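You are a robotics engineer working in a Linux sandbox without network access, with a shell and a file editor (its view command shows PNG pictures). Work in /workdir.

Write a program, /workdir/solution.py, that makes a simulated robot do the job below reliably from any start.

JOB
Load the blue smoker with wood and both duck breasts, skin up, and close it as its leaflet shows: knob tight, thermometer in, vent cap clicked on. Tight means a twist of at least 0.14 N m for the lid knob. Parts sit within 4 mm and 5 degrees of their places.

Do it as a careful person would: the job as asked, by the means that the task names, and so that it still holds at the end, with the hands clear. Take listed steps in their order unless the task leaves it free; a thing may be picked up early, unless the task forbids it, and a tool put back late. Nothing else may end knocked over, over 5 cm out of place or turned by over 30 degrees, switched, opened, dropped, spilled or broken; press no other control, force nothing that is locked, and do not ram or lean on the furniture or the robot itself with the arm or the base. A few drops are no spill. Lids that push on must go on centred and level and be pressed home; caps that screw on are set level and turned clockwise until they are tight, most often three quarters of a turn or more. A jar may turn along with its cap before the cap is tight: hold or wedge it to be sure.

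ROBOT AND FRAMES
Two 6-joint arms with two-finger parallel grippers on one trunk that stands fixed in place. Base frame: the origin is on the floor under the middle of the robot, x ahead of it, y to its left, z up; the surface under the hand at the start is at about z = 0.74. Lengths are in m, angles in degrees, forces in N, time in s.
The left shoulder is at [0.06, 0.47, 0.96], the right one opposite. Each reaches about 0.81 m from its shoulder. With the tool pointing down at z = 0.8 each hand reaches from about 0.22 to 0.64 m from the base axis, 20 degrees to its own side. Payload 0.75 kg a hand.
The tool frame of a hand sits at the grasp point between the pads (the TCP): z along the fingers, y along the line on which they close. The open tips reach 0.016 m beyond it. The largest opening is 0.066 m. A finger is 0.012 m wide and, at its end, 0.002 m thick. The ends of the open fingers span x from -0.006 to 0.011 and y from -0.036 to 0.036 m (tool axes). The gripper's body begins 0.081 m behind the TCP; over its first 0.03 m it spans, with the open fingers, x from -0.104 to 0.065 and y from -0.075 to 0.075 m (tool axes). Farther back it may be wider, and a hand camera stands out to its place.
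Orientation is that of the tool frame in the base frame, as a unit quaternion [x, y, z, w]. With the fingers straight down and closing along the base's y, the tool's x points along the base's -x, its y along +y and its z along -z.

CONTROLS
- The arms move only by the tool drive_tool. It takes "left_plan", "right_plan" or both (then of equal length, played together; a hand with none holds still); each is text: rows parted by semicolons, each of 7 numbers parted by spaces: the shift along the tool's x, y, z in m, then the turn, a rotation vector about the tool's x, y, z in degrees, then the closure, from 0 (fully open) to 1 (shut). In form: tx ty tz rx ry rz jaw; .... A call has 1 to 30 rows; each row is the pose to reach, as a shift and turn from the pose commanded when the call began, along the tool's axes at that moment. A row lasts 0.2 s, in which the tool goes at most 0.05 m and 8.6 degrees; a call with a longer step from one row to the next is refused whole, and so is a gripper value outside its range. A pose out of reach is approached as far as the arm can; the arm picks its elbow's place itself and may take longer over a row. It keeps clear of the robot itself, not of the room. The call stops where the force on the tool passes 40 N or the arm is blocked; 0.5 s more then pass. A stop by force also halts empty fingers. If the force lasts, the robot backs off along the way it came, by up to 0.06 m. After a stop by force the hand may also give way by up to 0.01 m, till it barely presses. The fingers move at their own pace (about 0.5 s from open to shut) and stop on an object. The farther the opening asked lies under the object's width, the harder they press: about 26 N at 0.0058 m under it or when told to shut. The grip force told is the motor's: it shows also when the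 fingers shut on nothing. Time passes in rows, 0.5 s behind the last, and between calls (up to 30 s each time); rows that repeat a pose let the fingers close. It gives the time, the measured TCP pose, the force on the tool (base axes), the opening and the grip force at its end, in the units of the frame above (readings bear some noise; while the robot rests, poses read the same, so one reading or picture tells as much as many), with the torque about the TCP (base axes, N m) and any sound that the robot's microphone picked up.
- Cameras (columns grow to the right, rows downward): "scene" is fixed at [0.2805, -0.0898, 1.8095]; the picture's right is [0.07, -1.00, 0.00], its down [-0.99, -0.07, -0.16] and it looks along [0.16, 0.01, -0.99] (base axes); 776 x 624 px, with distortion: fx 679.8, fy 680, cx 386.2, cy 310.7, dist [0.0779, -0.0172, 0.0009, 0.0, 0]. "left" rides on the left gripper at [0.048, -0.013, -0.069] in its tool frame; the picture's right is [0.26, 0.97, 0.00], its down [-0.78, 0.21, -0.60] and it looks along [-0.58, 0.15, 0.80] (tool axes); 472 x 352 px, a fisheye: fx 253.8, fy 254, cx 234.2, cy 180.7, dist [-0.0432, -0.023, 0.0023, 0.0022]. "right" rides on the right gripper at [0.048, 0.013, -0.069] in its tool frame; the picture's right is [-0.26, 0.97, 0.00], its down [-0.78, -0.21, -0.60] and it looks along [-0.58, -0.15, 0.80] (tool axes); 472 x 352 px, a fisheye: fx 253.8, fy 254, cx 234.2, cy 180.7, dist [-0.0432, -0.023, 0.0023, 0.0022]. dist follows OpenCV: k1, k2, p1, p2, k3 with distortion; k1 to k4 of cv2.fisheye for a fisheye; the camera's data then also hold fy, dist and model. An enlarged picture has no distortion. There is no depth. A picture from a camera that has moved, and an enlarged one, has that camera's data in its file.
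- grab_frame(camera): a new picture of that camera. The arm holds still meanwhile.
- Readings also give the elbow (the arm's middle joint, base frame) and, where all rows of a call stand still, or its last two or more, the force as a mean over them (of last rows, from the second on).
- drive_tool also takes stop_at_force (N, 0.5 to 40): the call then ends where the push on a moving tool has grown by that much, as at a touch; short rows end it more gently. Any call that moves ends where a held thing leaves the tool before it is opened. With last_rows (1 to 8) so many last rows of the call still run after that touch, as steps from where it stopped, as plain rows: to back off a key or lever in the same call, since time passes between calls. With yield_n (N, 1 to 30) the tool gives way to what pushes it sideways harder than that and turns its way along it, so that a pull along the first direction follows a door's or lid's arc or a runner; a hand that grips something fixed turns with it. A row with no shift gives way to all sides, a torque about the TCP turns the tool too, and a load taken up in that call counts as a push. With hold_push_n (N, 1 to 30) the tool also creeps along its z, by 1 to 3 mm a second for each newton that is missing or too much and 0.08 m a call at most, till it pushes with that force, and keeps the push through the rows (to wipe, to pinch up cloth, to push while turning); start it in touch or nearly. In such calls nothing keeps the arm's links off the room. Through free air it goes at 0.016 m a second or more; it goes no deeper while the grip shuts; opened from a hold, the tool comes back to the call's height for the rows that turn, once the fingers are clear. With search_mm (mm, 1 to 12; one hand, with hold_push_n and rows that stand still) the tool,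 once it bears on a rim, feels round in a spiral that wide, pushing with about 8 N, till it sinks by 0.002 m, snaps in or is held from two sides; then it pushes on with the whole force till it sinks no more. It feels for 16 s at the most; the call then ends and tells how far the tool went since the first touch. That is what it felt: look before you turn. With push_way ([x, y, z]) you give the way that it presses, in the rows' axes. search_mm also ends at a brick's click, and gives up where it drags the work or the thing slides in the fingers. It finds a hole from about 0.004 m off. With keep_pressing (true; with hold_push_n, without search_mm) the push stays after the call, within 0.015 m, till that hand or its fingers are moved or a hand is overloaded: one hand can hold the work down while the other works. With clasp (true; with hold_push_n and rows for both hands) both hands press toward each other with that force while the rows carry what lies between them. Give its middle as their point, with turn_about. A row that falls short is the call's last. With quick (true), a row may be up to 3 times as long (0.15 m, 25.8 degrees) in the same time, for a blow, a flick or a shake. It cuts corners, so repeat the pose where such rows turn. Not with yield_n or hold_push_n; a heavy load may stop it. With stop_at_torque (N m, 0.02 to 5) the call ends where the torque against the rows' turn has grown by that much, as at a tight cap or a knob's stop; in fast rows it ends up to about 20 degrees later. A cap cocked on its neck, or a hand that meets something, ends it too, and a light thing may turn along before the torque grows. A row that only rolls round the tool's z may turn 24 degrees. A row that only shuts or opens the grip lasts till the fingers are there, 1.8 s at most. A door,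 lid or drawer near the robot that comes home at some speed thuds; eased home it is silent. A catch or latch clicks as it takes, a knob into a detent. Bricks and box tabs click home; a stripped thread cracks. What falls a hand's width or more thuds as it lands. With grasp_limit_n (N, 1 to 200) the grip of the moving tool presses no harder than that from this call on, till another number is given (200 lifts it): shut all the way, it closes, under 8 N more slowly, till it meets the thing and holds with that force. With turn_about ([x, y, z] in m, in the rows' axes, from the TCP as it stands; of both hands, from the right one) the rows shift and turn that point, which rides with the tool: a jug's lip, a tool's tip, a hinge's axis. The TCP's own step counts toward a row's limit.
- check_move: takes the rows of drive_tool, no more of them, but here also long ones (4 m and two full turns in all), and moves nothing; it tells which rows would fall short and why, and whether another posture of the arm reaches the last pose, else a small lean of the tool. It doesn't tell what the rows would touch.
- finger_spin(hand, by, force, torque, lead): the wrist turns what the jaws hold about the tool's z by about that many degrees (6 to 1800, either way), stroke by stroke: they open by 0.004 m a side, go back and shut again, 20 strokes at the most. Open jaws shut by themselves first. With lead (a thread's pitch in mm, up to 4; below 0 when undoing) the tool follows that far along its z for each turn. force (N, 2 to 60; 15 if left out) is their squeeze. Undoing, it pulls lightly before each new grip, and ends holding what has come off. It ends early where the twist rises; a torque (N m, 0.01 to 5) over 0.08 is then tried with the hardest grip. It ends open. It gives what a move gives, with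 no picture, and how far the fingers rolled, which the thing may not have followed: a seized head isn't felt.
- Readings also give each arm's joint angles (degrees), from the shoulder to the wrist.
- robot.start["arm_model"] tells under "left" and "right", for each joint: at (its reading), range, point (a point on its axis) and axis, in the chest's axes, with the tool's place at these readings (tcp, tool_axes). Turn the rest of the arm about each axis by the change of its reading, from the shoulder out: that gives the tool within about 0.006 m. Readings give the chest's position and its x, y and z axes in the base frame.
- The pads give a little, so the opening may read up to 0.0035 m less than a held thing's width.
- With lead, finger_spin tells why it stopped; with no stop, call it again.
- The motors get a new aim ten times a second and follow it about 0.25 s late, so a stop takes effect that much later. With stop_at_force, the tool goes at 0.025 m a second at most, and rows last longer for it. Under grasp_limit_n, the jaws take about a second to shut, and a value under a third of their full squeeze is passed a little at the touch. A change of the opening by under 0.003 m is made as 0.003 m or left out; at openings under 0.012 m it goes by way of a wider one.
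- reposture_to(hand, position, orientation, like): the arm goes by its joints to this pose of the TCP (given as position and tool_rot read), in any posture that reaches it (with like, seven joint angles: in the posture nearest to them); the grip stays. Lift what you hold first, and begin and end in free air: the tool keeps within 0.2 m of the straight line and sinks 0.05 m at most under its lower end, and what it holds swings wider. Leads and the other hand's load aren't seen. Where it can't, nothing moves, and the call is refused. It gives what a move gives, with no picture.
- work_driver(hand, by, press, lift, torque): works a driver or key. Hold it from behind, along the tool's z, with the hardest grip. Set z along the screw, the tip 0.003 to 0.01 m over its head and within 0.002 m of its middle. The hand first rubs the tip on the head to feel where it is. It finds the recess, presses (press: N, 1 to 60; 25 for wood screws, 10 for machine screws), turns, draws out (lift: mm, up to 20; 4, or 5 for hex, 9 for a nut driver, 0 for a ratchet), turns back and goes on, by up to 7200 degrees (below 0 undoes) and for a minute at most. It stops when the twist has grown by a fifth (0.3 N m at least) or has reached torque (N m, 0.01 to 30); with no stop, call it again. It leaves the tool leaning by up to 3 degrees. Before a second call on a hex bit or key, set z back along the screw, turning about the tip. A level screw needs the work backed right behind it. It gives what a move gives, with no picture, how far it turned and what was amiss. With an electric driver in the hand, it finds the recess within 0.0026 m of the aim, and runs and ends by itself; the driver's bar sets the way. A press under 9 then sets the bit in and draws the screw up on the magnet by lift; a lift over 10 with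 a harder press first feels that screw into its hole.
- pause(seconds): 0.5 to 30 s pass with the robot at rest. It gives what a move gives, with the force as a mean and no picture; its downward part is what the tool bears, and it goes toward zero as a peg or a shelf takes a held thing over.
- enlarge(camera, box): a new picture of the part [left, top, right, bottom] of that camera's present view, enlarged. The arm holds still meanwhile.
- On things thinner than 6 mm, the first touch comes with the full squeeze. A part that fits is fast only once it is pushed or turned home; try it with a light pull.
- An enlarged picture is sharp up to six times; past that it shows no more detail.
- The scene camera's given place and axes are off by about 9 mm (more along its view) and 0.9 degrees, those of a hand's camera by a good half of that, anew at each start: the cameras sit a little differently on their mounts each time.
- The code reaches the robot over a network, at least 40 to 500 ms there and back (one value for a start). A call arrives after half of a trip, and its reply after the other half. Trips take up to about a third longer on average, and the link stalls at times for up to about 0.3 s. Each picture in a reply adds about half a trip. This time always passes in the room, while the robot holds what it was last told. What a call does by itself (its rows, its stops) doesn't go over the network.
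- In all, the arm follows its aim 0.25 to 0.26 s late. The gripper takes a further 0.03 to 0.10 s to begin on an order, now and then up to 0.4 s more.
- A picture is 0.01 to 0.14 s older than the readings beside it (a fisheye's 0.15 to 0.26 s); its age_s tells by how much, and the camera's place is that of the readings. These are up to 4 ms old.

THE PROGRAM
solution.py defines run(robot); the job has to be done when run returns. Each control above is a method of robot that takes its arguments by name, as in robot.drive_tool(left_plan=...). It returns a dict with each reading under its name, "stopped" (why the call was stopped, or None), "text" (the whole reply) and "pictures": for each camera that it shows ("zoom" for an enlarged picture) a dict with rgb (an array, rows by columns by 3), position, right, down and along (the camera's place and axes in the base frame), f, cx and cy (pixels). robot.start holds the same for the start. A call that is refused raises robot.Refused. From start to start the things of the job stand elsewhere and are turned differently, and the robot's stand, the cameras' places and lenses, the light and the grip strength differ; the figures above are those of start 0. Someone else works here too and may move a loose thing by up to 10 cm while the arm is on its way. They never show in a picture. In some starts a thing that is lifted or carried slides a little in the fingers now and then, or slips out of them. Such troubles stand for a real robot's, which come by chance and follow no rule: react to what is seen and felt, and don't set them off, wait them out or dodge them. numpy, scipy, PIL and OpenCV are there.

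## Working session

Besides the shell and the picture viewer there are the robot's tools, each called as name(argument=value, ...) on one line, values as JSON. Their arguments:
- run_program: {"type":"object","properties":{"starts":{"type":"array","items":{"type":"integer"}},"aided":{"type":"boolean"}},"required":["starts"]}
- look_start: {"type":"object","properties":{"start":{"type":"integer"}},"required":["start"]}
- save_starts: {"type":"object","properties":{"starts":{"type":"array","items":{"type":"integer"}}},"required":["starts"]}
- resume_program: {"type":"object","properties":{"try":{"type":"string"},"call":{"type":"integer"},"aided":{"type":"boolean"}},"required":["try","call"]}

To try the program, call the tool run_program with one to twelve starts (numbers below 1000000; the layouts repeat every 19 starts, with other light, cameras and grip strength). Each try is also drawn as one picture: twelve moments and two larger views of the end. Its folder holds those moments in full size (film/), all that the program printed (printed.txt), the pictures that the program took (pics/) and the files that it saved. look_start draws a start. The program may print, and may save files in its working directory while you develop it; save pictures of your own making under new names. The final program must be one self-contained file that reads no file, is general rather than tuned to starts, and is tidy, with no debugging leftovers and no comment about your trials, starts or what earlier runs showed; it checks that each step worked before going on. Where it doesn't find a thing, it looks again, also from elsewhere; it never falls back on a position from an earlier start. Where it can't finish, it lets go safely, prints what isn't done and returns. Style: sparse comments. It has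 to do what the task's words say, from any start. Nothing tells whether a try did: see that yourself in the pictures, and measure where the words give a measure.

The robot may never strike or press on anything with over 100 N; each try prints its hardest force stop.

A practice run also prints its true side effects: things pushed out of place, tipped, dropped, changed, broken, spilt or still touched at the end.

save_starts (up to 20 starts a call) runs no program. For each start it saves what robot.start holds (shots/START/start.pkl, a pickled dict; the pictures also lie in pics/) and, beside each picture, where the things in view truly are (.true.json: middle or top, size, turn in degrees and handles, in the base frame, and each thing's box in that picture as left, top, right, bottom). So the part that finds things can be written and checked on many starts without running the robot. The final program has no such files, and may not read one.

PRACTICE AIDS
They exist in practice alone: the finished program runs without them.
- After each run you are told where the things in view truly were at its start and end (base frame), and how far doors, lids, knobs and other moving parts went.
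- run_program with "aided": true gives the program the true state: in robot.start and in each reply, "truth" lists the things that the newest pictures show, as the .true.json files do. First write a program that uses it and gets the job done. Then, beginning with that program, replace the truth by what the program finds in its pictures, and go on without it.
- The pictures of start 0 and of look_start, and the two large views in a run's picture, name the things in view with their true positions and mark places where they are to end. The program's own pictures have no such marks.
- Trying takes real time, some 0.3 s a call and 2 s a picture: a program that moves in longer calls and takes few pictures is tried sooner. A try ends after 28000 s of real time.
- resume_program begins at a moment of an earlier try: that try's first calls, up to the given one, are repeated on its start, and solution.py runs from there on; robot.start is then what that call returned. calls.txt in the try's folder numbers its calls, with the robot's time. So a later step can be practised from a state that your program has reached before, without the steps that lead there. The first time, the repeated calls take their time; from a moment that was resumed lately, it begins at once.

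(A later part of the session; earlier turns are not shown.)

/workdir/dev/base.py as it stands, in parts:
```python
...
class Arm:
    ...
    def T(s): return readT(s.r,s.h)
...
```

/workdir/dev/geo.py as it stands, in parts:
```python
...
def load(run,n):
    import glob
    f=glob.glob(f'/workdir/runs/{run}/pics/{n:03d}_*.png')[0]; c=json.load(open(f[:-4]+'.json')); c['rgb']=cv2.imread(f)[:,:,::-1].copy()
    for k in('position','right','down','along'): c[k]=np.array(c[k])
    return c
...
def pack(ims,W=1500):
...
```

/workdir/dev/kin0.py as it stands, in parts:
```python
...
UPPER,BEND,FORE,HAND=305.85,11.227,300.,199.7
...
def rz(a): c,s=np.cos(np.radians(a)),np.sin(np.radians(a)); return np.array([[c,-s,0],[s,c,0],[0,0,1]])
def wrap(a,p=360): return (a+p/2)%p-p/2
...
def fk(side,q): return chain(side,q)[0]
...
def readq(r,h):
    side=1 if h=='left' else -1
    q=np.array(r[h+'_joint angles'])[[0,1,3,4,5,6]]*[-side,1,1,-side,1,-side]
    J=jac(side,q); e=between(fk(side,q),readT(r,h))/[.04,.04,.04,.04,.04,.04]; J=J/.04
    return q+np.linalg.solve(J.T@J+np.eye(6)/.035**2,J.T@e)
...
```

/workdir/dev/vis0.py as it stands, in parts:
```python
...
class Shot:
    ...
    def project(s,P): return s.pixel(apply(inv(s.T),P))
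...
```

```bash
cd /workdir/dev; cat vis0.py; cat kin0.py; cat arm0.py
```

```text
import numpy as np, cv2
from scipy.spatial.transform import Rotation
inv=np.linalg.inv
EX,EY,EZ=np.eye(3)
def turn(v): return cv2.Rodrigues(np.radians(np.asarray(v,float)))[0]
def turn_of(R): return np.degrees(Rotation.from_matrix(R[:3,:3]).as_rotvec())
def pose(p=(0,0,0),R=np.eye(3)):
    T=np.eye(4); T[:3,:3]=R; T[:3,3]=p; return T
def apply(T,P): return np.asarray(P,float)@T[:3,:3].T+T[:3,3]
def nudge(T,d): return pose(T[:3,3]+d[:3],turn(d[3:])@T[:3,:3])
def between(A,B): return np.r_[B[:3,3]-A[:3,3],turn_of(B[:3,:3]@A[:3,:3].T)]
def unit(v): return v/(np.linalg.norm(v,axis=-1,keepdims=True)+1e-12)
class Shot:
    def __init__(s,c):
        s.c=c; u,_,v=np.linalg.svd(np.c_[c['right'],c['down'],c['along']]); s.T=pose(np.array(c['position'])*1000,u@v)
        rgb=c['rgb'].astype('f4'); s.size=np.array(rgb.shape[1::-1]); s.rgb=rgb
        soft=cv2.GaussianBlur(rgb,(0,0),.7); R,G,B=np.moveaxis(soft,2,0); S=R+G+B+30
        s.feat=np.dstack([np.log(S)*.5,(B-R)/S*1.5,(2*G-R-B)/S]).astype('f4')
        s.free=np.full(rgb.shape[:2],1,'u1'); s.free[:3]=s.free[-3:]=0; s.free[:,:3]=s.free[:,-3:]=0
        if c.get('model')=='fisheye':
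            y,x=np.mgrid[:s.size[1],:s.size[0]]; s.free[np.hypot(x-c['cx'],y-c['cy'])>232]=0
    def pixel(s,P):
        c=s.c; x,y,z=np.moveaxis(np.asarray(P,float),-1,0)
        if c.get('model')=='fisheye':
            r=np.hypot(x,y)+1e-9; t=np.arctan2(r,z); k=c['dist']; q=np.minimum(t*t,2)
            g=t*(1+q*(k[0]+q*(k[1]+q*(k[2]+q*k[3]))))/r; a,b=x*g,y*g
        else:
            z=np.maximum(z,1); a,b=x/z,y/z
            if 'dist' in c:
                k=c['dist']; q=np.minimum(a*a+b*b,2); g=1+q*(k[0]+q*(k[1]+q*k[4]))
                a,b=a*g+2*k[2]*a*b+k[3]*(q+2*a*a),b*g+k[2]*(q+2*b*b)+2*k[3]*a*b
        return np.stack([c['f']*a+c['cx'],c.get('fy',c['f'])*b+c['cy']],-1)
    def project(s,P): return s.pixel(apply(inv(s.T),P))
def sample(im,u,mode=cv2.INTER_LINEAR):
    u=u.astype('f4'); return cv2.remap(im,u[...,0],u[...,1],mode,borderMode=cv2.BORDER_CONSTANT)
# edge rows: point(3) tangent(3) inward(3) cue(3) weight
ANY,BLUE,DARK,LIGHT=(0,0,0),(0,1,0),(-1,0,0),(1,0,0)
def path(P,inward,cue=ANY,w=1.):
    P=np.asarray(P,float); n=len(P)
    return np.c_[P,unit(np.gradient(P,axis=0)),np.broadcast_to(inward,(n,3)),np.tile(cue,(n,1)),np.full(n,w)]
def line(a,b,inward,cue=ANY,w=1.,gap=4):
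    a,b=np.array(a,float),np.array(b,float); return path(np.linspace(a,b,max(4,int(np.linalg.norm(b-a)/gap))),inward,cue,w)
def arc(c,r,a0=0,a1=360,cue=ANY,w=1.,n=24,lift=0):
    t=np.radians(np.linspace(a0,a1,n)); d=np.c_[np.cos(t),np.sin(t),0*t]; return path(c+r*d,-d+lift*EZ,cue,w)
def fit(shot,model,T,S,rounds=3,rng=np.random.default_rng(1),dbg=None):
    """S: 6x6 prior covariance of the pose (mm, deg, base axes about its origin)."""
    T0=T; L=np.linalg.cholesky(S+1e-8*np.eye(6)); Li=inv(L); C=np.eye(6)*1.5; z=np.zeros(6)
    for rnd in range(rounds+2):
        T=nudge(T0,L@z)
        E=model(apply(inv(T),shot.T[:3,3])); P=apply(T,E[:,:3]); u=shot.project(P)
        t=unit(shot.project(P+.1*E[:,3:6]@T[:3,:3].T)-u); n=np.c_[-t[:,1],t[:,0]]
        n*=np.sign(((shot.project(P+.1*E[:,6:9]@T[:3,:3].T)-u)*n).sum(1))[:,None]
        ok=sample(shot.free,u[None],cv2.INTER_NEAREST)[0]>0
        if ok.sum()<8: return T0,np.zeros((6,6)),0
        E,u,n=E[ok],u[ok],n[ok]
        J=np.stack([((shot.project(apply(nudge(T,d*.01),E[:,:3]))-u)*n).sum(1)*100 for d in np.eye(6)],1); A=J@L
        sd=np.sqrt(np.mean(((A@C)*A).sum(1))) if rnd<rounds else 0
        h=max(.5,sd/8); K=28 if rnd<rounds else 10; off=np.arange(-K-2,K+3)*h
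        U=u[:,None]+n[:,None]*off[:,None]
        v=sample(cv2.GaussianBlur(shot.feat,(0,0),h) if h>.8 else shot.feat,U)
        g=v[:,4:]-v[:,:-4]; m=sample(shot.free,U,cv2.INTER_NEAREST); m=m[:,4:]*m[:,:-4]
        mag=np.linalg.norm(g,axis=2); cue=E[:,None,9:12]; has=np.abs(cue).sum(2)>0
        resp=np.where(has,np.maximum((g*cue).sum(2),0)+.15*mag,mag)*m
        if rnd<rounds:
            sc=np.where(m>0,resp/(resp+.15),.15)*E[:,12:]; sc=cv2.GaussianBlur(sc.astype('f4'),(7,1),1.2,sigmaY=.01)
            pop=rng.standard_normal((3000,6))@np.linalg.cholesky(C).T; idx=np.arange(len(u))
            for it in range(5):
                k=np.clip(np.rint(pop@A.T/h).astype(int)+K,0,2*K)
                val=sc[idx,k].sum(1)/E[:,12].sum()-.004*((pop+z)**2).sum(1)
                top=pop[np.argsort(-val)[:60]]; best=top[0]
                pop=np.r_[top,top[rng.integers(0,60,900)]+rng.standard_normal((900,6))@np.linalg.cholesky(np.cov(top.T)*.3+C*1e-5).T]
            z=z+best; C=inv(inv(C)+A.T@A/len(A)*6/(max(h*2,1.2))**2)
        else:
            pk=resp*np.exp(-.5*(off[2:-2]/2.5)**2); k=np.clip(pk.argmax(1),1,2*K-1); i=np.arange(len(u))
            for _ in range(2): k=np.clip(k+(resp[i,k+1]>resp[i,k])-1*(resp[i,k-1]>resp[i,k]),1,2*K-1)
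            a,b,c=resp[i,k-1],resp[i,k],resp[i,k+1]; d=(k-K+np.clip(.5*(c-a)/(2*b-a-c+1e-6),-1,1))*h
            w0=b*b/(b*b+.04**2)*E[:,12]; dz=np.zeros(6)
            for _ in range(8):
                r=d-A@dz; w=w0/(1+(r/.7)**2)**2*.5
                dz=np.linalg.solve(A.T@(A*w[:,None])+np.eye(6),A.T@(w*d)-z)
            z=z+dz
    if dbg is not None: dbg.append((u+n*(A@dz)[:,None],w/E[:,12]*2))
    return nudge(T0,L@z),J.T@(J*w[:,None]),float((w0*(abs(r)<1.2)).sum()/E[:,12].sum())
def show(shot,dbg,k=1,gamma=.7):
    im=cv2.resize((255*(shot.rgb[:,:,::-1]/255)**gamma).astype('u1'),None,fx=k,fy=k,interpolation=cv2.INTER_CUBIC if k>1 else cv2.INTER_AREA)
    for u,w in dbg:
        for x,a in zip(u,w): cv2.circle(im,(int((x[0]+.5)*k*8-4),int((x[1]+.5)*k*8-4)),8,(0,255,0) if a>.3 else (0,0,255),-1,cv2.LINE_AA,3)
    return im
def sides(a,b,cut):
    for d,l,w in ((EX,a,b),(-EX,a,b),(EY,b,a),(-EY,b,a)): yield d,l,np.cross(EZ,d)*(w-cut)
def lid(e):
    E=[]
    for d,l,t in sides(68,103,6):
        if e@d>l: E+=[line(d*l+6*EZ-t,d*l+6*EZ+t,EZ-d,BLUE)]
        else:
            c=d*(l-2)+40*EZ if (e-d*l-38*EZ)@(d+EZ)<0 else d*l+38*EZ
            E+=[line(c-t,c+t,-EZ-d,BLUE)]
    a=np.degrees(np.arctan2(e[1]-84,e[0]))
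    E+=[arc([0,84,40],9,a-85,a+85,DARK,n=10,lift=1),arc([0,84,48],9,a+95,a+265,DARK,n=10,lift=-1),arc([0,-70,52],5.5,cue=DARK,n=16)]
    return np.vstack(E)
def pan(e):
    E=[]
    for d,l,t in sides(68,103,6):
        c=d*l+(0.5 if e@d>l else 61.5)*EZ
        E+=[line(c-t,c+t,(EZ if e@d>l else -EZ)-d,BLUE)]
    return np.vstack(E)
from vis0 import *
UPPER,BEND,FORE,HAND=305.85,11.227,300.,199.7
DOWN=np.diag([-1.,1,-1])
def ry(a): c,s=np.cos(np.radians(a)),np.sin(np.radians(a)); return np.array([[c,0,s],[0,1,0],[-s,0,c]])
def rz(a): c,s=np.cos(np.radians(a)),np.sin(np.radians(a)); return np.array([[c,-s,0],[s,c,0],[0,0,1]])
def wrap(a,p=360): return (a+p/2)%p-p/2
def chain(side,q):
    A=rz(q[0]); B=A@ry(q[1]+q[2]); C=B@rz(q[3]); D=C@ry(q[4]); R=D@rz(q[5])
    s=np.array([60,470*side,960.]); e=s+UPPER*(A@ry(q[1]+BEND))[:,2]; w=e+FORE*B[:,2]; p=w+HAND*R[:,2]
    return pose(p,R),np.array([s,s,e,w,w,w]),np.array([EZ,A[:,1],A[:,1],B[:,2],C[:,1],R[:,2]])
def fk(side,q): return chain(side,q)[0]
def jac(side,q):
    T,P,A=chain(side,q); return np.r_[np.cross(A,T[:3,3]-P).T*np.pi/180,A.T]
def ik(side,T):
    w=T[:3,3]-HAND*T[:3,2]-[60,470*side,960]; d=np.linalg.norm(w); c=(d*d-UPPER**2-FORE**2)/(2*UPPER*FORE)
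    if abs(c)>=1: return None
    k=np.arccos(c); az=np.degrees(np.arctan2(w[1],w[0]))
    up=np.degrees(np.arctan2(np.hypot(w[0],w[1]),w[2])-np.arctan2(FORE*np.sin(k),UPPER+FORE*np.cos(k))); f=up+np.degrees(k)
    M=(rz(az)@ry(f)).T@T[:3,:3]
    return np.array([az,up-BEND,f-up+BEND,*np.degrees([np.arctan2(M[1,2],M[0,2]),np.arccos(np.clip(M[2,2],-1,1)),np.arctan2(M[2,1],-M[2,0])])])
def readT(r,h): return pose(np.array(r[h+'_position'])*1000,Rotation.from_quat(r[h+'_tool_rot']).as_matrix())
def readq(r,h):
    side=1 if h=='left' else -1
    q=np.array(r[h+'_joint angles'])[[0,1,3,4,5,6]]*[-side,1,1,-side,1,-side]
    J=jac(side,q); e=between(fk(side,q),readT(r,h))/[.04,.04,.04,.04,.04,.04]; J=J/.04
    return q+np.linalg.solve(J.T@J+np.eye(6)/.035**2,J.T@e)
def mm(T): T=T.copy(); T[:3,3]*=1000; return T
import pickle
np.set_printoptions(precision=1,suppress=True,linewidth=170)
class Arm:
    def __init__(s,robot,h,log):
        s.robot,s.h,s.log=robot,h,log; s.side=1 if h=='left' else -1; s.r=robot.start; s.qc=None; s.jaw=0
    @property
    def q(s): return readq(s.r,s.h)
    def repost(s,T):
        s.r=s.robot.reposture_to(hand=s.h,position=list(T[:3,3]/1000),orientation=list(Rotation.from_matrix(T[:3,:3]).as_quat())); s.qc=ik(s.side,T); s.log.append(('repost',s.h,s.qc,s.r))
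    def park(s): s.repost(pose([50,s.side*200,1030],rz(-s.side*90)@DOWN))
    def play(s,Q,jaw=None,**kw):
        if jaw is not None: s.jaw=jaw
        for i in range(0,len(Q),30):
            B=inv(fk(s.side,s.qc)); rows=[]
            for q in Q[i:i+30]:
                D=B@fk(s.side,q); rv=turn_of(D); rows.append([*D[:3,3]/1000,*rv,s.jaw])
            s.r=s.robot.drive_tool(**{s.h+'_plan':';'.join(' '.join('%.6f'%v for v in r) for r in rows)},**kw)
            prev=s.qc; s.qc=Q[i:i+30][-1].copy(); s.log.append(('go',s.h,s.qc,s.r,prev))
            if 'out of reach' in s.r['text'] or s.r['stopped']: print('!!',s.r['stopped'],[l for l in s.r['text'].split('\n') if 'reach' in l])
    def jmove(s,q,hold=0,**kw):
        n=1
        while True:
            Q=np.linspace(s.qc,q,n+1); T=[fk(s.side,x) for x in Q]; d=np.array([between(a,b) for a,b in zip(T,T[1:])])
            if np.linalg.norm(d[:,:3],axis=1).max()<40 and np.linalg.norm(d[:,3:],axis=1).max()<8.3: break
            n+=1
        for i in range(0,n,20): s.play(list(Q[1+i:21+i])+[q]*(hold if i+20>=n else 0),**kw)
    def snap(s,cam=None):
        r=s.robot.grab_frame(camera=cam or s.h); s.log.append(('snap',s.h,s.qc,r)); return r
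    def zoom(s,box,cam=None):
        r=s.robot.enlarge(camera=cam or s.h,box=box); s.log.append(('zoom',s.h,s.qc,r)); return r
def thing(r,name): return [t for t in r['truth'] if t['name']==name]
def scene_zooms(L,names):
    r=L.snap('scene'); sh=Shot(r['pictures']['scene'])
    for t in r['truth']:
        if t['name'] in names:
            S=np.array([[a,b,d] for a in(-1,1) for b in(-1,1) for d in(-1,1)])*(np.array(t['size'])/2+.012)
            u=sh.project((S@rz(t['yaw']).T+t['centre'])*1000); lo,hi=u.min(0),u.max(0); m=(lo+hi)/2; w=max(65,(hi-lo)[0]/2,(hi-lo)[1]/2*776/624); w=np.array([w,w*624/776])
            m=np.clip(m,w,np.array([776,624])-w); L.zoom([int(v) for v in [*(m-w),*(m+w)]],'scene'); L.log[-1]+=(t,)
    return r
```

View /workdir/start0/pics/000_scene.png

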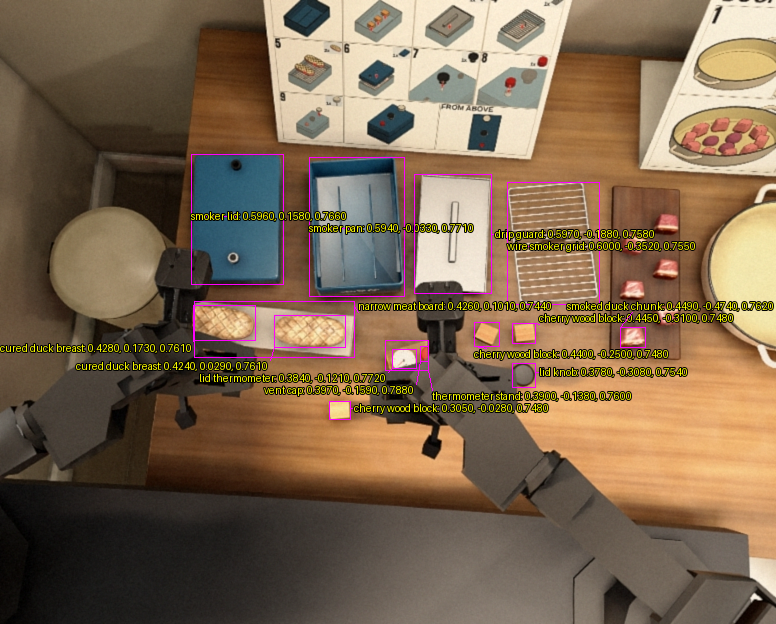

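```bash
cd /workdir; python3 dev/lay.py; cat dev/lay.py dev/f2.py dev/geo.py; cat dev/x3.py
```

```text
0 pan(594,-33,-82) blk(305,-28,-79) blk(445,-310,103) blk(440,-250,71) grd(597,-188,-90) grid(600,-352,-81) duck(428,173,-94) duck(424,29,-90) lid(596,158,-86) th(384,-121,-70) knob(378,-308,99) cap(397,-159,110) z 0.74
1 pan(591,65,-91) blk(470,-51,79) blk(352,-181,134) blk(369,-258,-73) grd(602,-86,-89) grid(544,-238,-87) duck(424,248,-104) duck(395,107,-100) lid(589,232,-89) th(398,-60,-85) knob(295,-261,142) cap(402,-100,95) z 0.74
2 pan(603,77,-92) blk(347,-1,99) blk(378,-324,-120) blk(277,-161,34) grd(570,-80,-86) grid(528,-241,-82) duck(432,269,-92) duck(431,125,-88) lid(600,255,90) th(406,-68,-60) knob(298,-283,64) cap(427,-103,120) z 0.74
3 pan(587,66,-88) blk(383,-210,-95) blk(330,-76,-69) blk(439,-209,155) grd(583,-99,-91) grid(599,-250,-88) duck(394,267,-85) duck(412,125,-81) lid(591,262,-96) th(441,-72,-107) knob(294,-327,175) cap(429,-110,73) z 0.74
4 pan(610,64,-88) blk(331,-5,-20) blk(519,-69,-132) blk(594,-58,55) grd(305,-191,-16) grid(571,-202,-94) duck(425,245,-89) duck(433,102,-85) lid(597,242,-92) th(431,-53,-85) knob(424,-285,83) cap(434,-93,95) z 0.74
5 pan(599,115,-82) blk(339,116,110) blk(426,-236,125) blk(318,31,-24) grd(612,-48,-90) grid(592,-200,-91) duck(431,302,-92) duck(431,158,-88) lid(587,299,-87) th(421,24,-77) knob(325,-191,115) cap(430,-14,103) z 0.74
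6 pan(589,183,-97) blk(375,-54,80) blk(431,106,125) blk(367,-139,-65) grd(608,16,-98) grid(606,-142,-87) duck(416,374,-93) duck(414,230,-89) lid(592,356,-87) th(426,38,-129) knob(344,-227,-109) cap(400,7,51) z 0.74
7 pan(596,69,-81) blk(358,-97,112) blk(451,-285,-169) blk(365,-152,63) grd(604,-93,-94) grid(599,-249,-85) duck(410,262,-93) duck(406,118,-89) lid(597,245,-90) th(426,-21,-90) knob(298,-74,-139) cap(425,-61,90) z 0.74
8 pan(586,-45,-91) blk(399,-71,2) blk(344,-223,157) blk(325,-124,43) grd(593,-188,-90) grid(592,-342,-84) duck(416,175,-93) duck(414,31,-89) lid(596,120,-89) th(449,-158,-97) knob(337,-286,-13) cap(444,-198,83) z 0.74
9 pan(587,174,-95) blk(433,-103,140) blk(326,55,137) blk(339,-156,-48) grd(582,-1,-90) grid(589,-149,-91) duck(401,362,-106) duck(367,222,-102) lid(605,365,-92) th(431,82,-86) knob(287,-75,-60) cap(434,43,94) z 0.74
10 pan(593,182,-91) blk(465,-1,74) blk(325,206,-179) blk(452,-198,-40) grd(599,24,-93) grid(620,-139,-95) duck(438,340,-93) duck(435,196,-89) lid(603,366,-92) th(389,66,-104) knob(373,-228,-172) cap(379,27,76) z 0.74
11 pan(596,59,-92) blk(312,49,-174) blk(280,0,-4) blk(350,-242,172) grd(576,-100,-99) grid(549,-265,-90) duck(419,246,-95) duck(411,102,-91) lid(595,245,-77) th(427,-14,-92) knob(296,-327,75) cap(426,-54,88) z 0.74
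12 pan(605,167,-89) blk(369,-54,169) blk(405,-194,-90) blk(340,-269,113) grd(604,16,-91) grid(615,-156,-95) duck(382,371,-84) duck(403,228,-80) lid(594,330,-84) th(457,40,-93) knob(275,119,153) cap(455,0,87) z 0.74
13 pan(604,157,-88) blk(426,-151,155) blk(356,-145,-119) blk(290,-219,53) grd(589,12,-91) grid(618,-152,-90) duck(383,341,-92) duck(382,197,-88) lid(594,328,-98) th(406,74,-60) knob(352,-46,-124) cap(426,39,120) z 0.74
14 pan(603,168,-93) blk(355,-147,88) blk(433,-37,-65) blk(329,-257,-77) grd(585,6,-95) grid(570,-152,-86) duck(399,337,-106) duck(365,197,-102) lid(587,355,-92) th(390,77,-61) knob(276,-31,84) cap(409,42,119) z 0.74
15 pan(599,66,-82) blk(312,-303,30) blk(396,-91,-89) blk(353,-224,93) grd(615,-94,-89) grid(607,-253,-90) duck(376,236,-83) duck(398,94,-79) lid(597,255,-89) th(466,-65,-107) knob(368,-162,-32) cap(455,-104,73) z 0.74
16 pan(606,178,-85) blk(413,-64,129) blk(328,-35,4) blk(327,-93,99) grd(600,13,-90) grid(570,-133,-92) duck(369,344,-85) duck(387,201,-81) lid(597,347,-92) th(418,40,-98) knob(289,28,68) cap(413,0,82) z 0.74
17 pan(608,77,-90) blk(365,-125,10) blk(309,-303,-113) blk(444,-170,41) grd(611,-98,-81) grid(616,-251,91) duck(358,196,-93) duck(356,52,-89) lid(593,253,-99) th(439,-46,-99) knob(380,-258,130) cap(433,-86,81) z 0.74
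18 pan(587,-32,-92) blk(336,23,103) blk(419,-367,-87) blk(431,-259,137) grd(597,-188,-90) grid(587,-348,-81) duck(431,152,-92) duck(431,8,-88) lid(590,167,-85) th(403,-147,-126) knob(305,-259,-52) cap(379,-179,54) z 0.74
('cherry wood block', (0.032, 0.028, 0.017), (0.74, 0.757), ())
('cured duck breast', (0.112, 0.05, 0.026), (0.748, 0.774), ())
('drip guard', (0.112, 0.188, 0.037), (0.74, 0.777), ())
('lid knob', (0.036, 0.036, 0.028), (0.74, 0.768), ())
('lid thermometer', (0.036, 0.036, 0.053), (0.746, 0.799), ())
('narrow meat board', (0.28, 0.066, 0.008), (0.74, 0.748), ())
('smoked duck chunk', (0.032, 0.024, 0.026), (0.75, 0.774), ())
('smoker lid', (0.136, 0.206, 0.052), (0.74, 0.792), ())
('smoker pan', (0.136, 0.206, 0.062), (0.74, 0.802), ())
('thermometer stand', (0.08, 0.044, 0.04), (0.74, 0.78), ())
('vent cap', (0.024, 0.024, 0.017), (0.78, 0.797), ())
('wire smoker grid', (0.127, 0.197, 0.03), (0.74, 0.77), ())
import json,glob
def truth(s):
    T=[]
    for c in ('scene','left','right'):
        for t in json.load(open(f'/workdir/shots/{s}/pics/000_{c}.true.json'))['things']:
            if not any(u['name']==t['name'] and u['centre']==t['centre'] for u in T): T.append(t)
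    return T
if __name__=='__main__':
    names=set()
    for s in range(19):
        T=truth(s)
        short={'smoker pan':'pan','cherry wood block':'blk','drip guard':'grd','wire smoker grid':'grid','cured duck breast':'duck','smoker lid':'lid','lid thermometer':'th','lid knob':'knob','vent cap':'cap','thermometer stand':'stand','narrow meat board':'board'}
        print(s,' '.join(f"{short[t['name']]}({t['centre'][0]*1000:.0f},{t['centre'][1]*1000:.0f},{t['yaw']:.0f})" for t in T if t['name'] in short and short[t['name']] not in('stand','board')), 'z',T[0]['foot_top_z'][0])
        for t in T: names.add((t['name'],tuple(t['size']),tuple(t['foot_top_z']),tuple(k for k in t if k not in ('name','centre','size','yaw','tilt','foot_top_z','box'))))
    for n in sorted(names): print(n)
from dims import *
from kin0 import *
def fm(w,D):
    E=[]
    for s in(-1,1):
        y=s*w/2; o=s*EY
        E+=[ln([D['x0']+1.5,y,D['zt']],[D['x1']-1.5,y,D['zt']],o-EZ,DARK,2,n=8)]
        E+=[ln([D['x0']-D['s1']*2,y,14],[D['x0']-D['s1']*56,y,-40],o,DARK,1,n=24)]
        a=np.array([D['x1'],y+s*D['th'],16]); d=np.array([D['sx'],s*D['sy'],-1])
        E+=[ln(a+2*d,a+30*d,-EX,DARK,1,n=20)]
    return np.vstack(E)
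D=dict(x0=-6,x1=6,zt=16,s1=.08,th=2,sx=.15,sy=.5)
G=[]
for run in('009_start3','009_start8'):
    log=pickle.load(open(f'/workdir/runs/{run}/log.pkl','rb'))
    for h in('left','right'):
        idx=[i for i,e in enumerate(log) if e[0]=='snap' and h in e[3]['pictures']][-5:]
        G.append([(Shot(log[i][3]['pictures'][h]),log[i-1][3][h+'_gripper_width']*1000,readT(log[i-1][3],h),h) for i in (idx[4],idx[0],idx[1])])
for s in range(19):
    r=pickle.load(open(f'/workdir/shots/{s}/start.pkl','rb'))
    for h in('left','right'): G.append([(Shot(r['pictures'][h]),r[h+'_gripper_width']*1000,readT(r,h),h)])
M={h:[] for h in('left','right')}
for g in G:
    for s,w,T,h in g: M[h].append(inv(T)@s.T)
for h in M:
    m=np.mean(M[h],0); u,_,v=np.linalg.svd(m[:3,:3]); M[h]=pose(m[:3,3],u@v); print(h,np.round(M[h][:3],4).tolist())
for g in G:
    for s,w,T,h in g: s.T=M[h]
P=[np.eye(4)]*len(G)
for rep in range(3):
    Q=[]
    for i,g in enumerate(G):
        s,w,_,h=g[0]; P[i],I,q=fit(s,lambda e:fm(w,D),np.eye(4),np.diag([3.5,3.5,3.5,.3,.3,.3])**2,rounds=4); Q.append(q)
    free=['x0','x1','s1','th','sx','sy']
    for win in (6,3,2):
        obs=[[near(s,fm(w,D),T,win) for s,w,_,h in g] for g,T in zip(G,P)]; N=6*len(G); x=np.r_[np.zeros(N),[D[k] for k in free]]
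        def res(i,v,dd):
            T=nudge(P[i],v); d=between(M[G[i][0][3]],inv(T)@M[G[i][0][3]])
            return np.concatenate([((s.project(apply(T,fm(w,dd)[:,:3]))-q)*n).sum(1) for (s,w,_,h),(q,n) in zip(G[i],obs[i])]+[d/[3,3,3,.3,.3,.3]*.5])
        for it in range(4):
            H=np.eye(len(x))*1e-6; b=np.zeros(len(x))
            for i in range(len(G)):
                ix=np.r_[6*i+np.arange(6),N+np.arange(len(free))]; f=lambda v:res(i,v[:6],{**D,**dict(zip(free,v[6:]))})
                r=f(x[ix]); J=np.stack([(f(x[ix]+d*1e-3)-r)*1e3 for d in np.eye(len(ix))],1); w=1/(1+(r/(win/4))**2); w[-6:]=1
                H[np.ix_(ix,ix)]+=J.T@(J*w[:,None]); b[ix]+=J.T@(w*r)
            x-=np.linalg.solve(H,b)
        P=[nudge(T,x[6*i:6*i+6]) for i,T in enumerate(P)]; D.update(zip(free,x[N:]))
    print({k:round(float(v),3) for k,v in D.items()},np.percentile(Q,[0,10,50]))
d=np.array([between(M[g[0][3]],inv(T)@M[g[0][3]]) for g,T in zip(G,P)]); print(d[:4],d.mean(0),d.std(0))
pickle.dump((M,P[:4],D),open('mount.pkl','wb'))
pack([draw(s,lambda e:fm(w,D),P[i],1,False) for i in(0,3) for s,w,_,h in G[i]])
from base import *
import json
from scipy.optimize import least_squares
from scipy.ndimage import map_coordinates
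def load(run,n):
    import glob
    f=glob.glob(f'/workdir/runs/{run}/pics/{n:03d}_*.png')[0]; c=json.load(open(f[:-4]+'.json')); c['rgb']=cv2.imread(f)[:,:,::-1].copy()
    for k in('position','right','down','along'): c[k]=np.array(c[k])
    return c
def seg(a,b,n=20,m=.08):
    a,b=np.array(a,float),np.array(b,float); return np.c_[a+np.outer(np.linspace(m,1-m,n),b-a),np.tile((b-a)/np.linalg.norm(b-a),(n,1))]
def rect(a,b,z,sides='xXyY',n=20,m=.08,c=(0,0)):
    o=np.r_[c,0]
    S={'x':([-a,-b,z],[-a,b,z]),'X':([a,-b,z],[a,b,z]),'y':([-a,-b,z],[a,-b,z]),'Y':([-a,b,z],[a,b,z])}
    return np.vstack([seg(o+S[k][0],o+S[k][1],n,m) for k in sides])
def circ(x,y,z,r,a0=0,a1=360,n=24):
    t=np.radians(np.linspace(a0,a1,n,endpoint=False)); return np.c_[x+r*np.cos(t),y+r*np.sin(t),z+0*t,-np.sin(t),np.cos(t),0*t]
def pr(c,T,P): return projc(c,app(T,P/1000))
def edges(c,T,E,w):
    u=pr(c,T,E[:,:3]); t=pr(c,T,E[:,:3]+E[:,3:]*.1)-u; n=np.c_[-t[:,1],t[:,0]]; n/=np.linalg.norm(n,axis=1)[:,None]
    s=np.arange(-w-.5,w+.51,.25); g=cv2.GaussianBlur(c['rgb'].astype(np.float32),(0,0),.8)
    v=cv2.remap(g,(u[:,0,None]+n[:,0,None]*s).astype('f4'),(u[:,1,None]+n[:,1,None]*s).astype('f4'),cv2.INTER_CUBIC)
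    d=np.linalg.norm(v[:,4:]-v[:,:-4],axis=2)*np.exp(-.5*(s[2:-2]/w)**2); k=d.argmax(1)
    ok=(d.max(1)>4)&(u>2).all(1)&(u[:,0]<g.shape[1]-2)&(u[:,1]<g.shape[0]-2)
    return u+n*s[2:-2][k][:,None],n*ok[:,None]
def step(T,v): return T@pose(v[:3]/1000,rotv(v[3:6]/100))
def fit(views,dims,free,ws=(12,8,5,3,2),prior=(0.02,0.02,0.02,.1,.1,.02)):
    """views: list of [cam, T_cam_obj, model(d)]"""
    d=dict(dims)
    for w in ws:
        obs=[edges(c,T,m(d),w) for c,T,m in views]
        def res(x):
            dd={**d,**dict(zip(free,x[6*len(views):]))}
            return np.concatenate([np.r_[((pr(c,step(T,x[6*i:6*i+6]),m(dd)[:,:3])-q)*n).sum(1),x[6*i:6*i+6]*prior] for i,((c,T,m),(q,n)) in enumerate(zip(views,obs))])
        x=least_squares(res,np.r_[np.zeros(6*len(views)),[d[k] for k in free]],loss='cauchy',f_scale=max(.4,w/5),diff_step=None).x
        for i,v in enumerate(views): v[1]=step(v[1],x[6*i:6*i+6])
        d.update(zip(free,x[6*len(views):]))
    return d
def vis(c,T,E,k=1):
    im=cv2.resize(c['rgb'][:,:,::-1],None,fx=k,fy=k,interpolation=cv2.INTER_CUBIC)
    for x in pr(c,T,E[:,:3]):
        if np.isfinite(x).all() and abs(x).max()<1e4: cv2.circle(im,(int((x[0]+.5)*k*8-4),int((x[1]+.5)*k*8-4)),8,(0,255,0),-1,cv2.LINE_AA,3)
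    return im
def init(c,x,y,yaw,z=.74): return inv(campose(c))@pose([x,y,z],rz(yaw))
def pnp(c,T,P,uv):
    x=least_squares(lambda v:np.r_[(pr(c,step(T,v),np.array(P,float))-uv).ravel(),v*[.02,.02,.02,1,1,.1]],np.zeros(6)).x; return step(T,x)
def rectify(c,T,o,ax,ay,rx_,ry_,k=5):
    X,Y=np.meshgrid(np.arange(*rx_,1/k),np.arange(*ry_,1/k)[::-1]); P=np.array(o)+X.reshape(-1,1)*ax+Y.reshape(-1,1)*ay
    u=pr(c,T,P).reshape(*X.shape,2).astype('f4'); im=cv2.remap(c['rgb'][:,:,::-1].copy(),u[...,0],u[...,1],cv2.INTER_CUBIC)
    for x in range(-200,200,10):
        i=int((x-rx_[0])*k); cv2.line(im,(i,0),(i,8),(0,255,255)); cv2.putText(im,str(x),(i-8,20),0,.33,(0,255,255))
        j=int((ry_[1]-x)*k); cv2.line(im,(0,j),(8,j),(0,255,255)); cv2.putText(im,str(x),(9,j+3),0,.33,(0,255,255))
        for y in range(-200,200,10): cv2.circle(im,(i,int((ry_[1]-y)*k)),1,(0,255,255),-1)
    return im
def pack(ims,W=1500):
    rows=[];cur=[]
    for i in ims:
        if cur and sum(x.shape[1]+4 for x in cur)+i.shape[1]>W: rows.append(cur);cur=[]
        cur.append(i)
    rows.append(cur); out=[]
    for r in rows:
        H=max(x.shape[0] for x in r); m=np.hstack([np.pad(x,((0,H+4-x.shape[0]),(0,4),(0,0))) for x in r]); out.append(m)
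    W=max(m.shape[1] for m in out)
    cv2.imwrite('/workdir/dev/v.png',np.vstack([np.pad(m,((0,0),(0,W-m.shape[1]),(0,0))) for m in out]))
def tensor(c,s):
    g=cv2.GaussianBlur(np.sqrt(c['rgb'].astype('f4')/255),(0,0),s); gx=cv2.Sobel(g,-1,1,0)*s/8; gy=cv2.Sobel(g,-1,0,1)*s/8
    return np.dstack([(gx*gx).sum(2),(gx*gy).sum(2),(gy*gy).sum(2)])
def shift(c,T,E,R=90,s=2.5):
    J=tensor(c,s); u=pr(c,T,E[:,:3]); t=pr(c,T,E[:,:3]+E[:,3:]*.1)-u; n=np.c_[-t[:,1],t[:,0]]; n/=np.linalg.norm(n,axis=1)[:,None]
    D=np.mgrid[-R:R+1:2,-R:R+1:2].reshape(2,-1).T; U=(u[None]+D[:,None]).astype('f4')
    j=cv2.remap(J,U[...,0],U[...,1],cv2.INTER_LINEAR); a=j[...,0]*n[:,0]**2+2*j[...,1]*n[:,0]*n[:,1]+j[...,2]*n[:,1]**2
    b=j[...,0]+j[...,2]-a
    sc=np.minimum(np.sqrt(np.maximum(a-2*b,0)),.04).mean(1); d=D[sc.argmax()]
    return pose([0,0,0],rotv([-d[1]/c['f'],d[0]/c['f'],0]))@T
def views(name,runs=('008_start6','008_start4','008_start9','008_start2')):
    out=[]
    for r in runs:
        for e in pickle.load(open(f'/workdir/runs/{r}/log.pkl','rb')):
            if len(e)>4 and e[4]['name']==name:
                c=e[3]['pictures']['zoom']; t=e[4]; out.append([c,init(c,*t['centre'][:2],t['yaw'],t['foot_top_z'][0])])
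    return out
def eye(T): return inv(T)[:3,3]*1000
def boxsil(e,a,b,z0,z1,r=0,n=20,inner=False,m=.08):
    S=[]
    for k,v,lim in (('x',-e[0],a),('X',e[0],a),('y',-e[1],b),('Y',e[1],b)):
        S.append(rect(a,b,z0,k,n,m) if v>lim else rect(a-r,b-r,z1-r,k,n,m))
        if v>lim and inner: S.append(rect(a-r,b-r,z1-r,k,n,m))
    return np.vstack(S)
def cyl(e,x,y,r,z0,z1,n=16,top=True):
    a=np.degrees(np.arctan2(e[1]-y,e[0]-x))
    return np.vstack([circ(x,y,z0,r,a-80,a+90,n),circ(x,y,z1,r,a+95,a+275,n)]+([circ(x,y,z1,r,a-80,a+90,n)] if top else []))
def run(robot):
    log=[('start',None,None,robot.start)]
    L,R=Arm(robot,'left',log),Arm(robot,'right',log); rng=np.random.default_rng(0)
    try:
        L.park();R.park()
        r=scene_zooms(L,('smoker pan','smoker lid','drip guard','wire smoker grid'))
        py=thing(r,'smoker pan')[0]['centre'][1]*1000
        for A in (L,R):
            A.repost(pose([400,A.side*250,1000],DOWN)); n=0
            while n<26:
                p=np.array([rng.uniform(330,620),rng.uniform(-100,400) if A.side>0 else rng.uniform(-400,100),rng.uniform(870,950)])
                az=np.degrees(np.arctan2(p[1]-470*A.side,p[0]-60)); tilt=rng.choice([0,0,15,30])
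                Rm=rz(az)@ry(-tilt)@rz(-az)@rz(rng.uniform(-150,150))@DOWN; T=pose(p,Rm); q=ik(A.side,T)
                if q is None or q[2]<30 or abs(q[5])>160 or q[4]<25: continue
                cam=apply(T,[48,0,-69]); v=Rm@[-.4,0,.9]; hit=cam+v*(770-cam[2])/v[2]
                if not(520<hit[0]<660 and py-330<hit[1]<py+200): continue
                if min(fk(A.side,x)[2,3] for x in np.linspace(A.qc,q,10))<865: continue
                A.jmove(q,hold=2); A.snap(); n+=1
            for jaw in (.25,.5,.75,1,0):
                A.jmove(A.qc,hold=4,jaw=jaw); A.snap()
            A.repost(pose([400,A.side*250,1000],DOWN)); A.park()
    finally:
        pickle.dump(log,open('log.pkl','wb'))
```

```bash
cd /workdir/dev; cat > b1.py <<'E'
from kin0 import *
import pickle
np.set_printoptions(precision=2,suppress=True,linewidth=170)
for run in('009_start3','009_start8'):
    log=pickle.load(open(f'/workdir/runs/{run}/log.pkl','rb'))
    if run=='009_start3':
        print([e for e in log if e[0]=='go'][3][3]['text'])
        for j in log[0][3]['arm_model']['left']['joints'] if 'joints' in log[0][3]['arm_model']['left'] else log[0][3]['arm_model']['left']: print(j)
    for h,side in(('left',1),('right',-1)):
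        G=[e for e in log if e[0]=='go' and e[1]==h]
        q=np.array([readq(e[3],h) for e in G]); qc=np.array([e[2] for e in G]); dq=qc-np.array([e[4] for e in G]); d=wrap(q-qc)
        rad=np.array([fk(side,x)[:3,2]@rz(x[0])[:,0] for x in q]); up=np.sin(np.radians(q[:,1]+BEND)); fo=np.sin(np.radians(q[:,1]+q[:,2]))
        print(run,h)
        for j in range(6):
            o=[]
            for sg in(1,-1):
                m=dq[:,j]*sg>4
                X={1:np.c_[up*.6+fo*.4+rad*.1],2:np.c_[fo+rad*.25]}.get(j,np.ones((len(q),1)))[m]
                c=np.linalg.lstsq(X,d[m,j],rcond=None)[0]; o+=[c[0],(d[m,j]-X@c).std()]
            print(j,np.array(o))
E
python3 b1.py
```

```text
clock: 19.3
left_position: [0.5943, 0.1454, 0.8694]
left_tool_rot: [-0.34, 0.929, -0.116, 0.092]
left_contact_force: [-23.7, 14.5, -1.1]
left_torque: [-0.11, -0.29, -0.04]
left_gripper_width: 0.0659
left_grip_force: 0.1
left_joint angles: [31.3, 50.7, 0.0, 47.6, 0.1, 64.7, 71.3]
left_elbow: [0.2909, 0.33, 1.104]
right_position: [0.0501, -0.1997, 1.0235]
right_tool_rot: [-0.706, 0.708, -0.008, -0.007]
right_contact_force: [-0.3, 5.0, -0.5]
right_torque: [-0.04, 0.02, -0.01]
right_gripper_width: 0.0659
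right_grip_force: 0.1
right_joint angles: [92.2, -15.4, 0.0, 113.4, -0.1, 83.2, 2.3]
right_elbow: [0.0608, -0.492, 1.265]
left joints allow a turn about the tool's z of: [240.0, -100.0]
chest position: [-0.0002, -0.0001, 0.96]
chest axes: [[1.0, 0.0, 0.0], [0.0, 1.0, 0.0], [0.0, 0.0, 1.0]]
at
range
point
axis
slides
tcp
tool_axes
009_start3 left
0 [-0.16  0.12  0.04  0.14]
1 [0.41 0.21 3.28 0.22]
2 [0.01 0.27 0.74 0.54]
3 [ 0. nan  0. nan]
4 [-0.21  0.31  0.37  0.24]
5 [-0.38  0.31  0.26  0.32]
009_start3 right
0 [-0.19  0.1   0.1   0.11]
1 [0.36 0.17 3.38 0.2 ]
2 [-0.08  0.34  0.83  0.41]
3 [ 0. nan  0. nan]
4 [-0.27  0.27  0.34  0.3 ]
5 [-0.41  0.25  0.23  0.29]
009_start8 left
0 [-0.09  0.1   0.15  0.06]
1 [0.41 0.24 3.38 0.07]
2 [-0.08  0.1   0.73  0.33]
3 [ 0. nan  0. nan]
4 [-0.09  0.22  0.31  0.19]
5 [-0.27  0.27  0.28  0.19]
009_start8 right
0 [-0.11  0.06  0.15  0.06]
1 [0.45 0.15 3.4  0.1 ]
2 [-0.09  0.15  0.76  0.3 ]
3 [ 0. nan  0. nan]
4 [-0.24  0.25  0.36  0.14]
5 [-0.24  0.25  0.34  0.22]
numpy/_core/_methods.py:222: RuntimeWarning: Degrees of freedom <= 0 for slice
  ret = _var(a, axis=axis, dtype=dtype, out=out, ddof=ddof,
numpy/_core/_methods.py:180: RuntimeWarning: invalid value encountered in divide
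  arrmean = um.true_divide(arrmean, div, out=arrmean,
numpy/_core/_methods.py:214: RuntimeWarning: invalid value encountered in scalar divide
  ret = ret.dtype.type(ret / rcount)
```

```bash
cd /workdir/dev; cat > b2.py <<'E'
from kin0 import *
import pickle
from geo import pack
ims=[]
for s in (6,15,9,3):
    r=pickle.load(open(f'/workdir/shots/{s}/start.pkl','rb')); sh=Shot(r['pictures']['scene']); im=(255*(sh.rgb[:,:,::-1]/255)**.6).astype('u1').copy(); print(sh.T[:3,3].round())
    for x,z,c in((180,833,(0,255,0)),(200,740,(0,255,255))):
        for u in sh.project(np.array([[x,y,z] for y in range(-500,501,50)])): cv2.circle(im,tuple(int(v) for v in u),2,c,-1)
    ims.append(im)
pack(ims,1600)
m=r['arm_model']['left']; print(m['range'])
E
python3 b2.py
```

```text
[ 293. -550. 1518.]
[ 180.  733. 1384.]
[  52.   59. 1745.]
[ 199.  218. 1739.]
[[-175.0, 175.0], [-104.0, 70.0], [0.0, 0.0], [2.0, 178.0], [-175.0, 175.0], [-105.0, 126.0], [-175.0, 175.0]]
```

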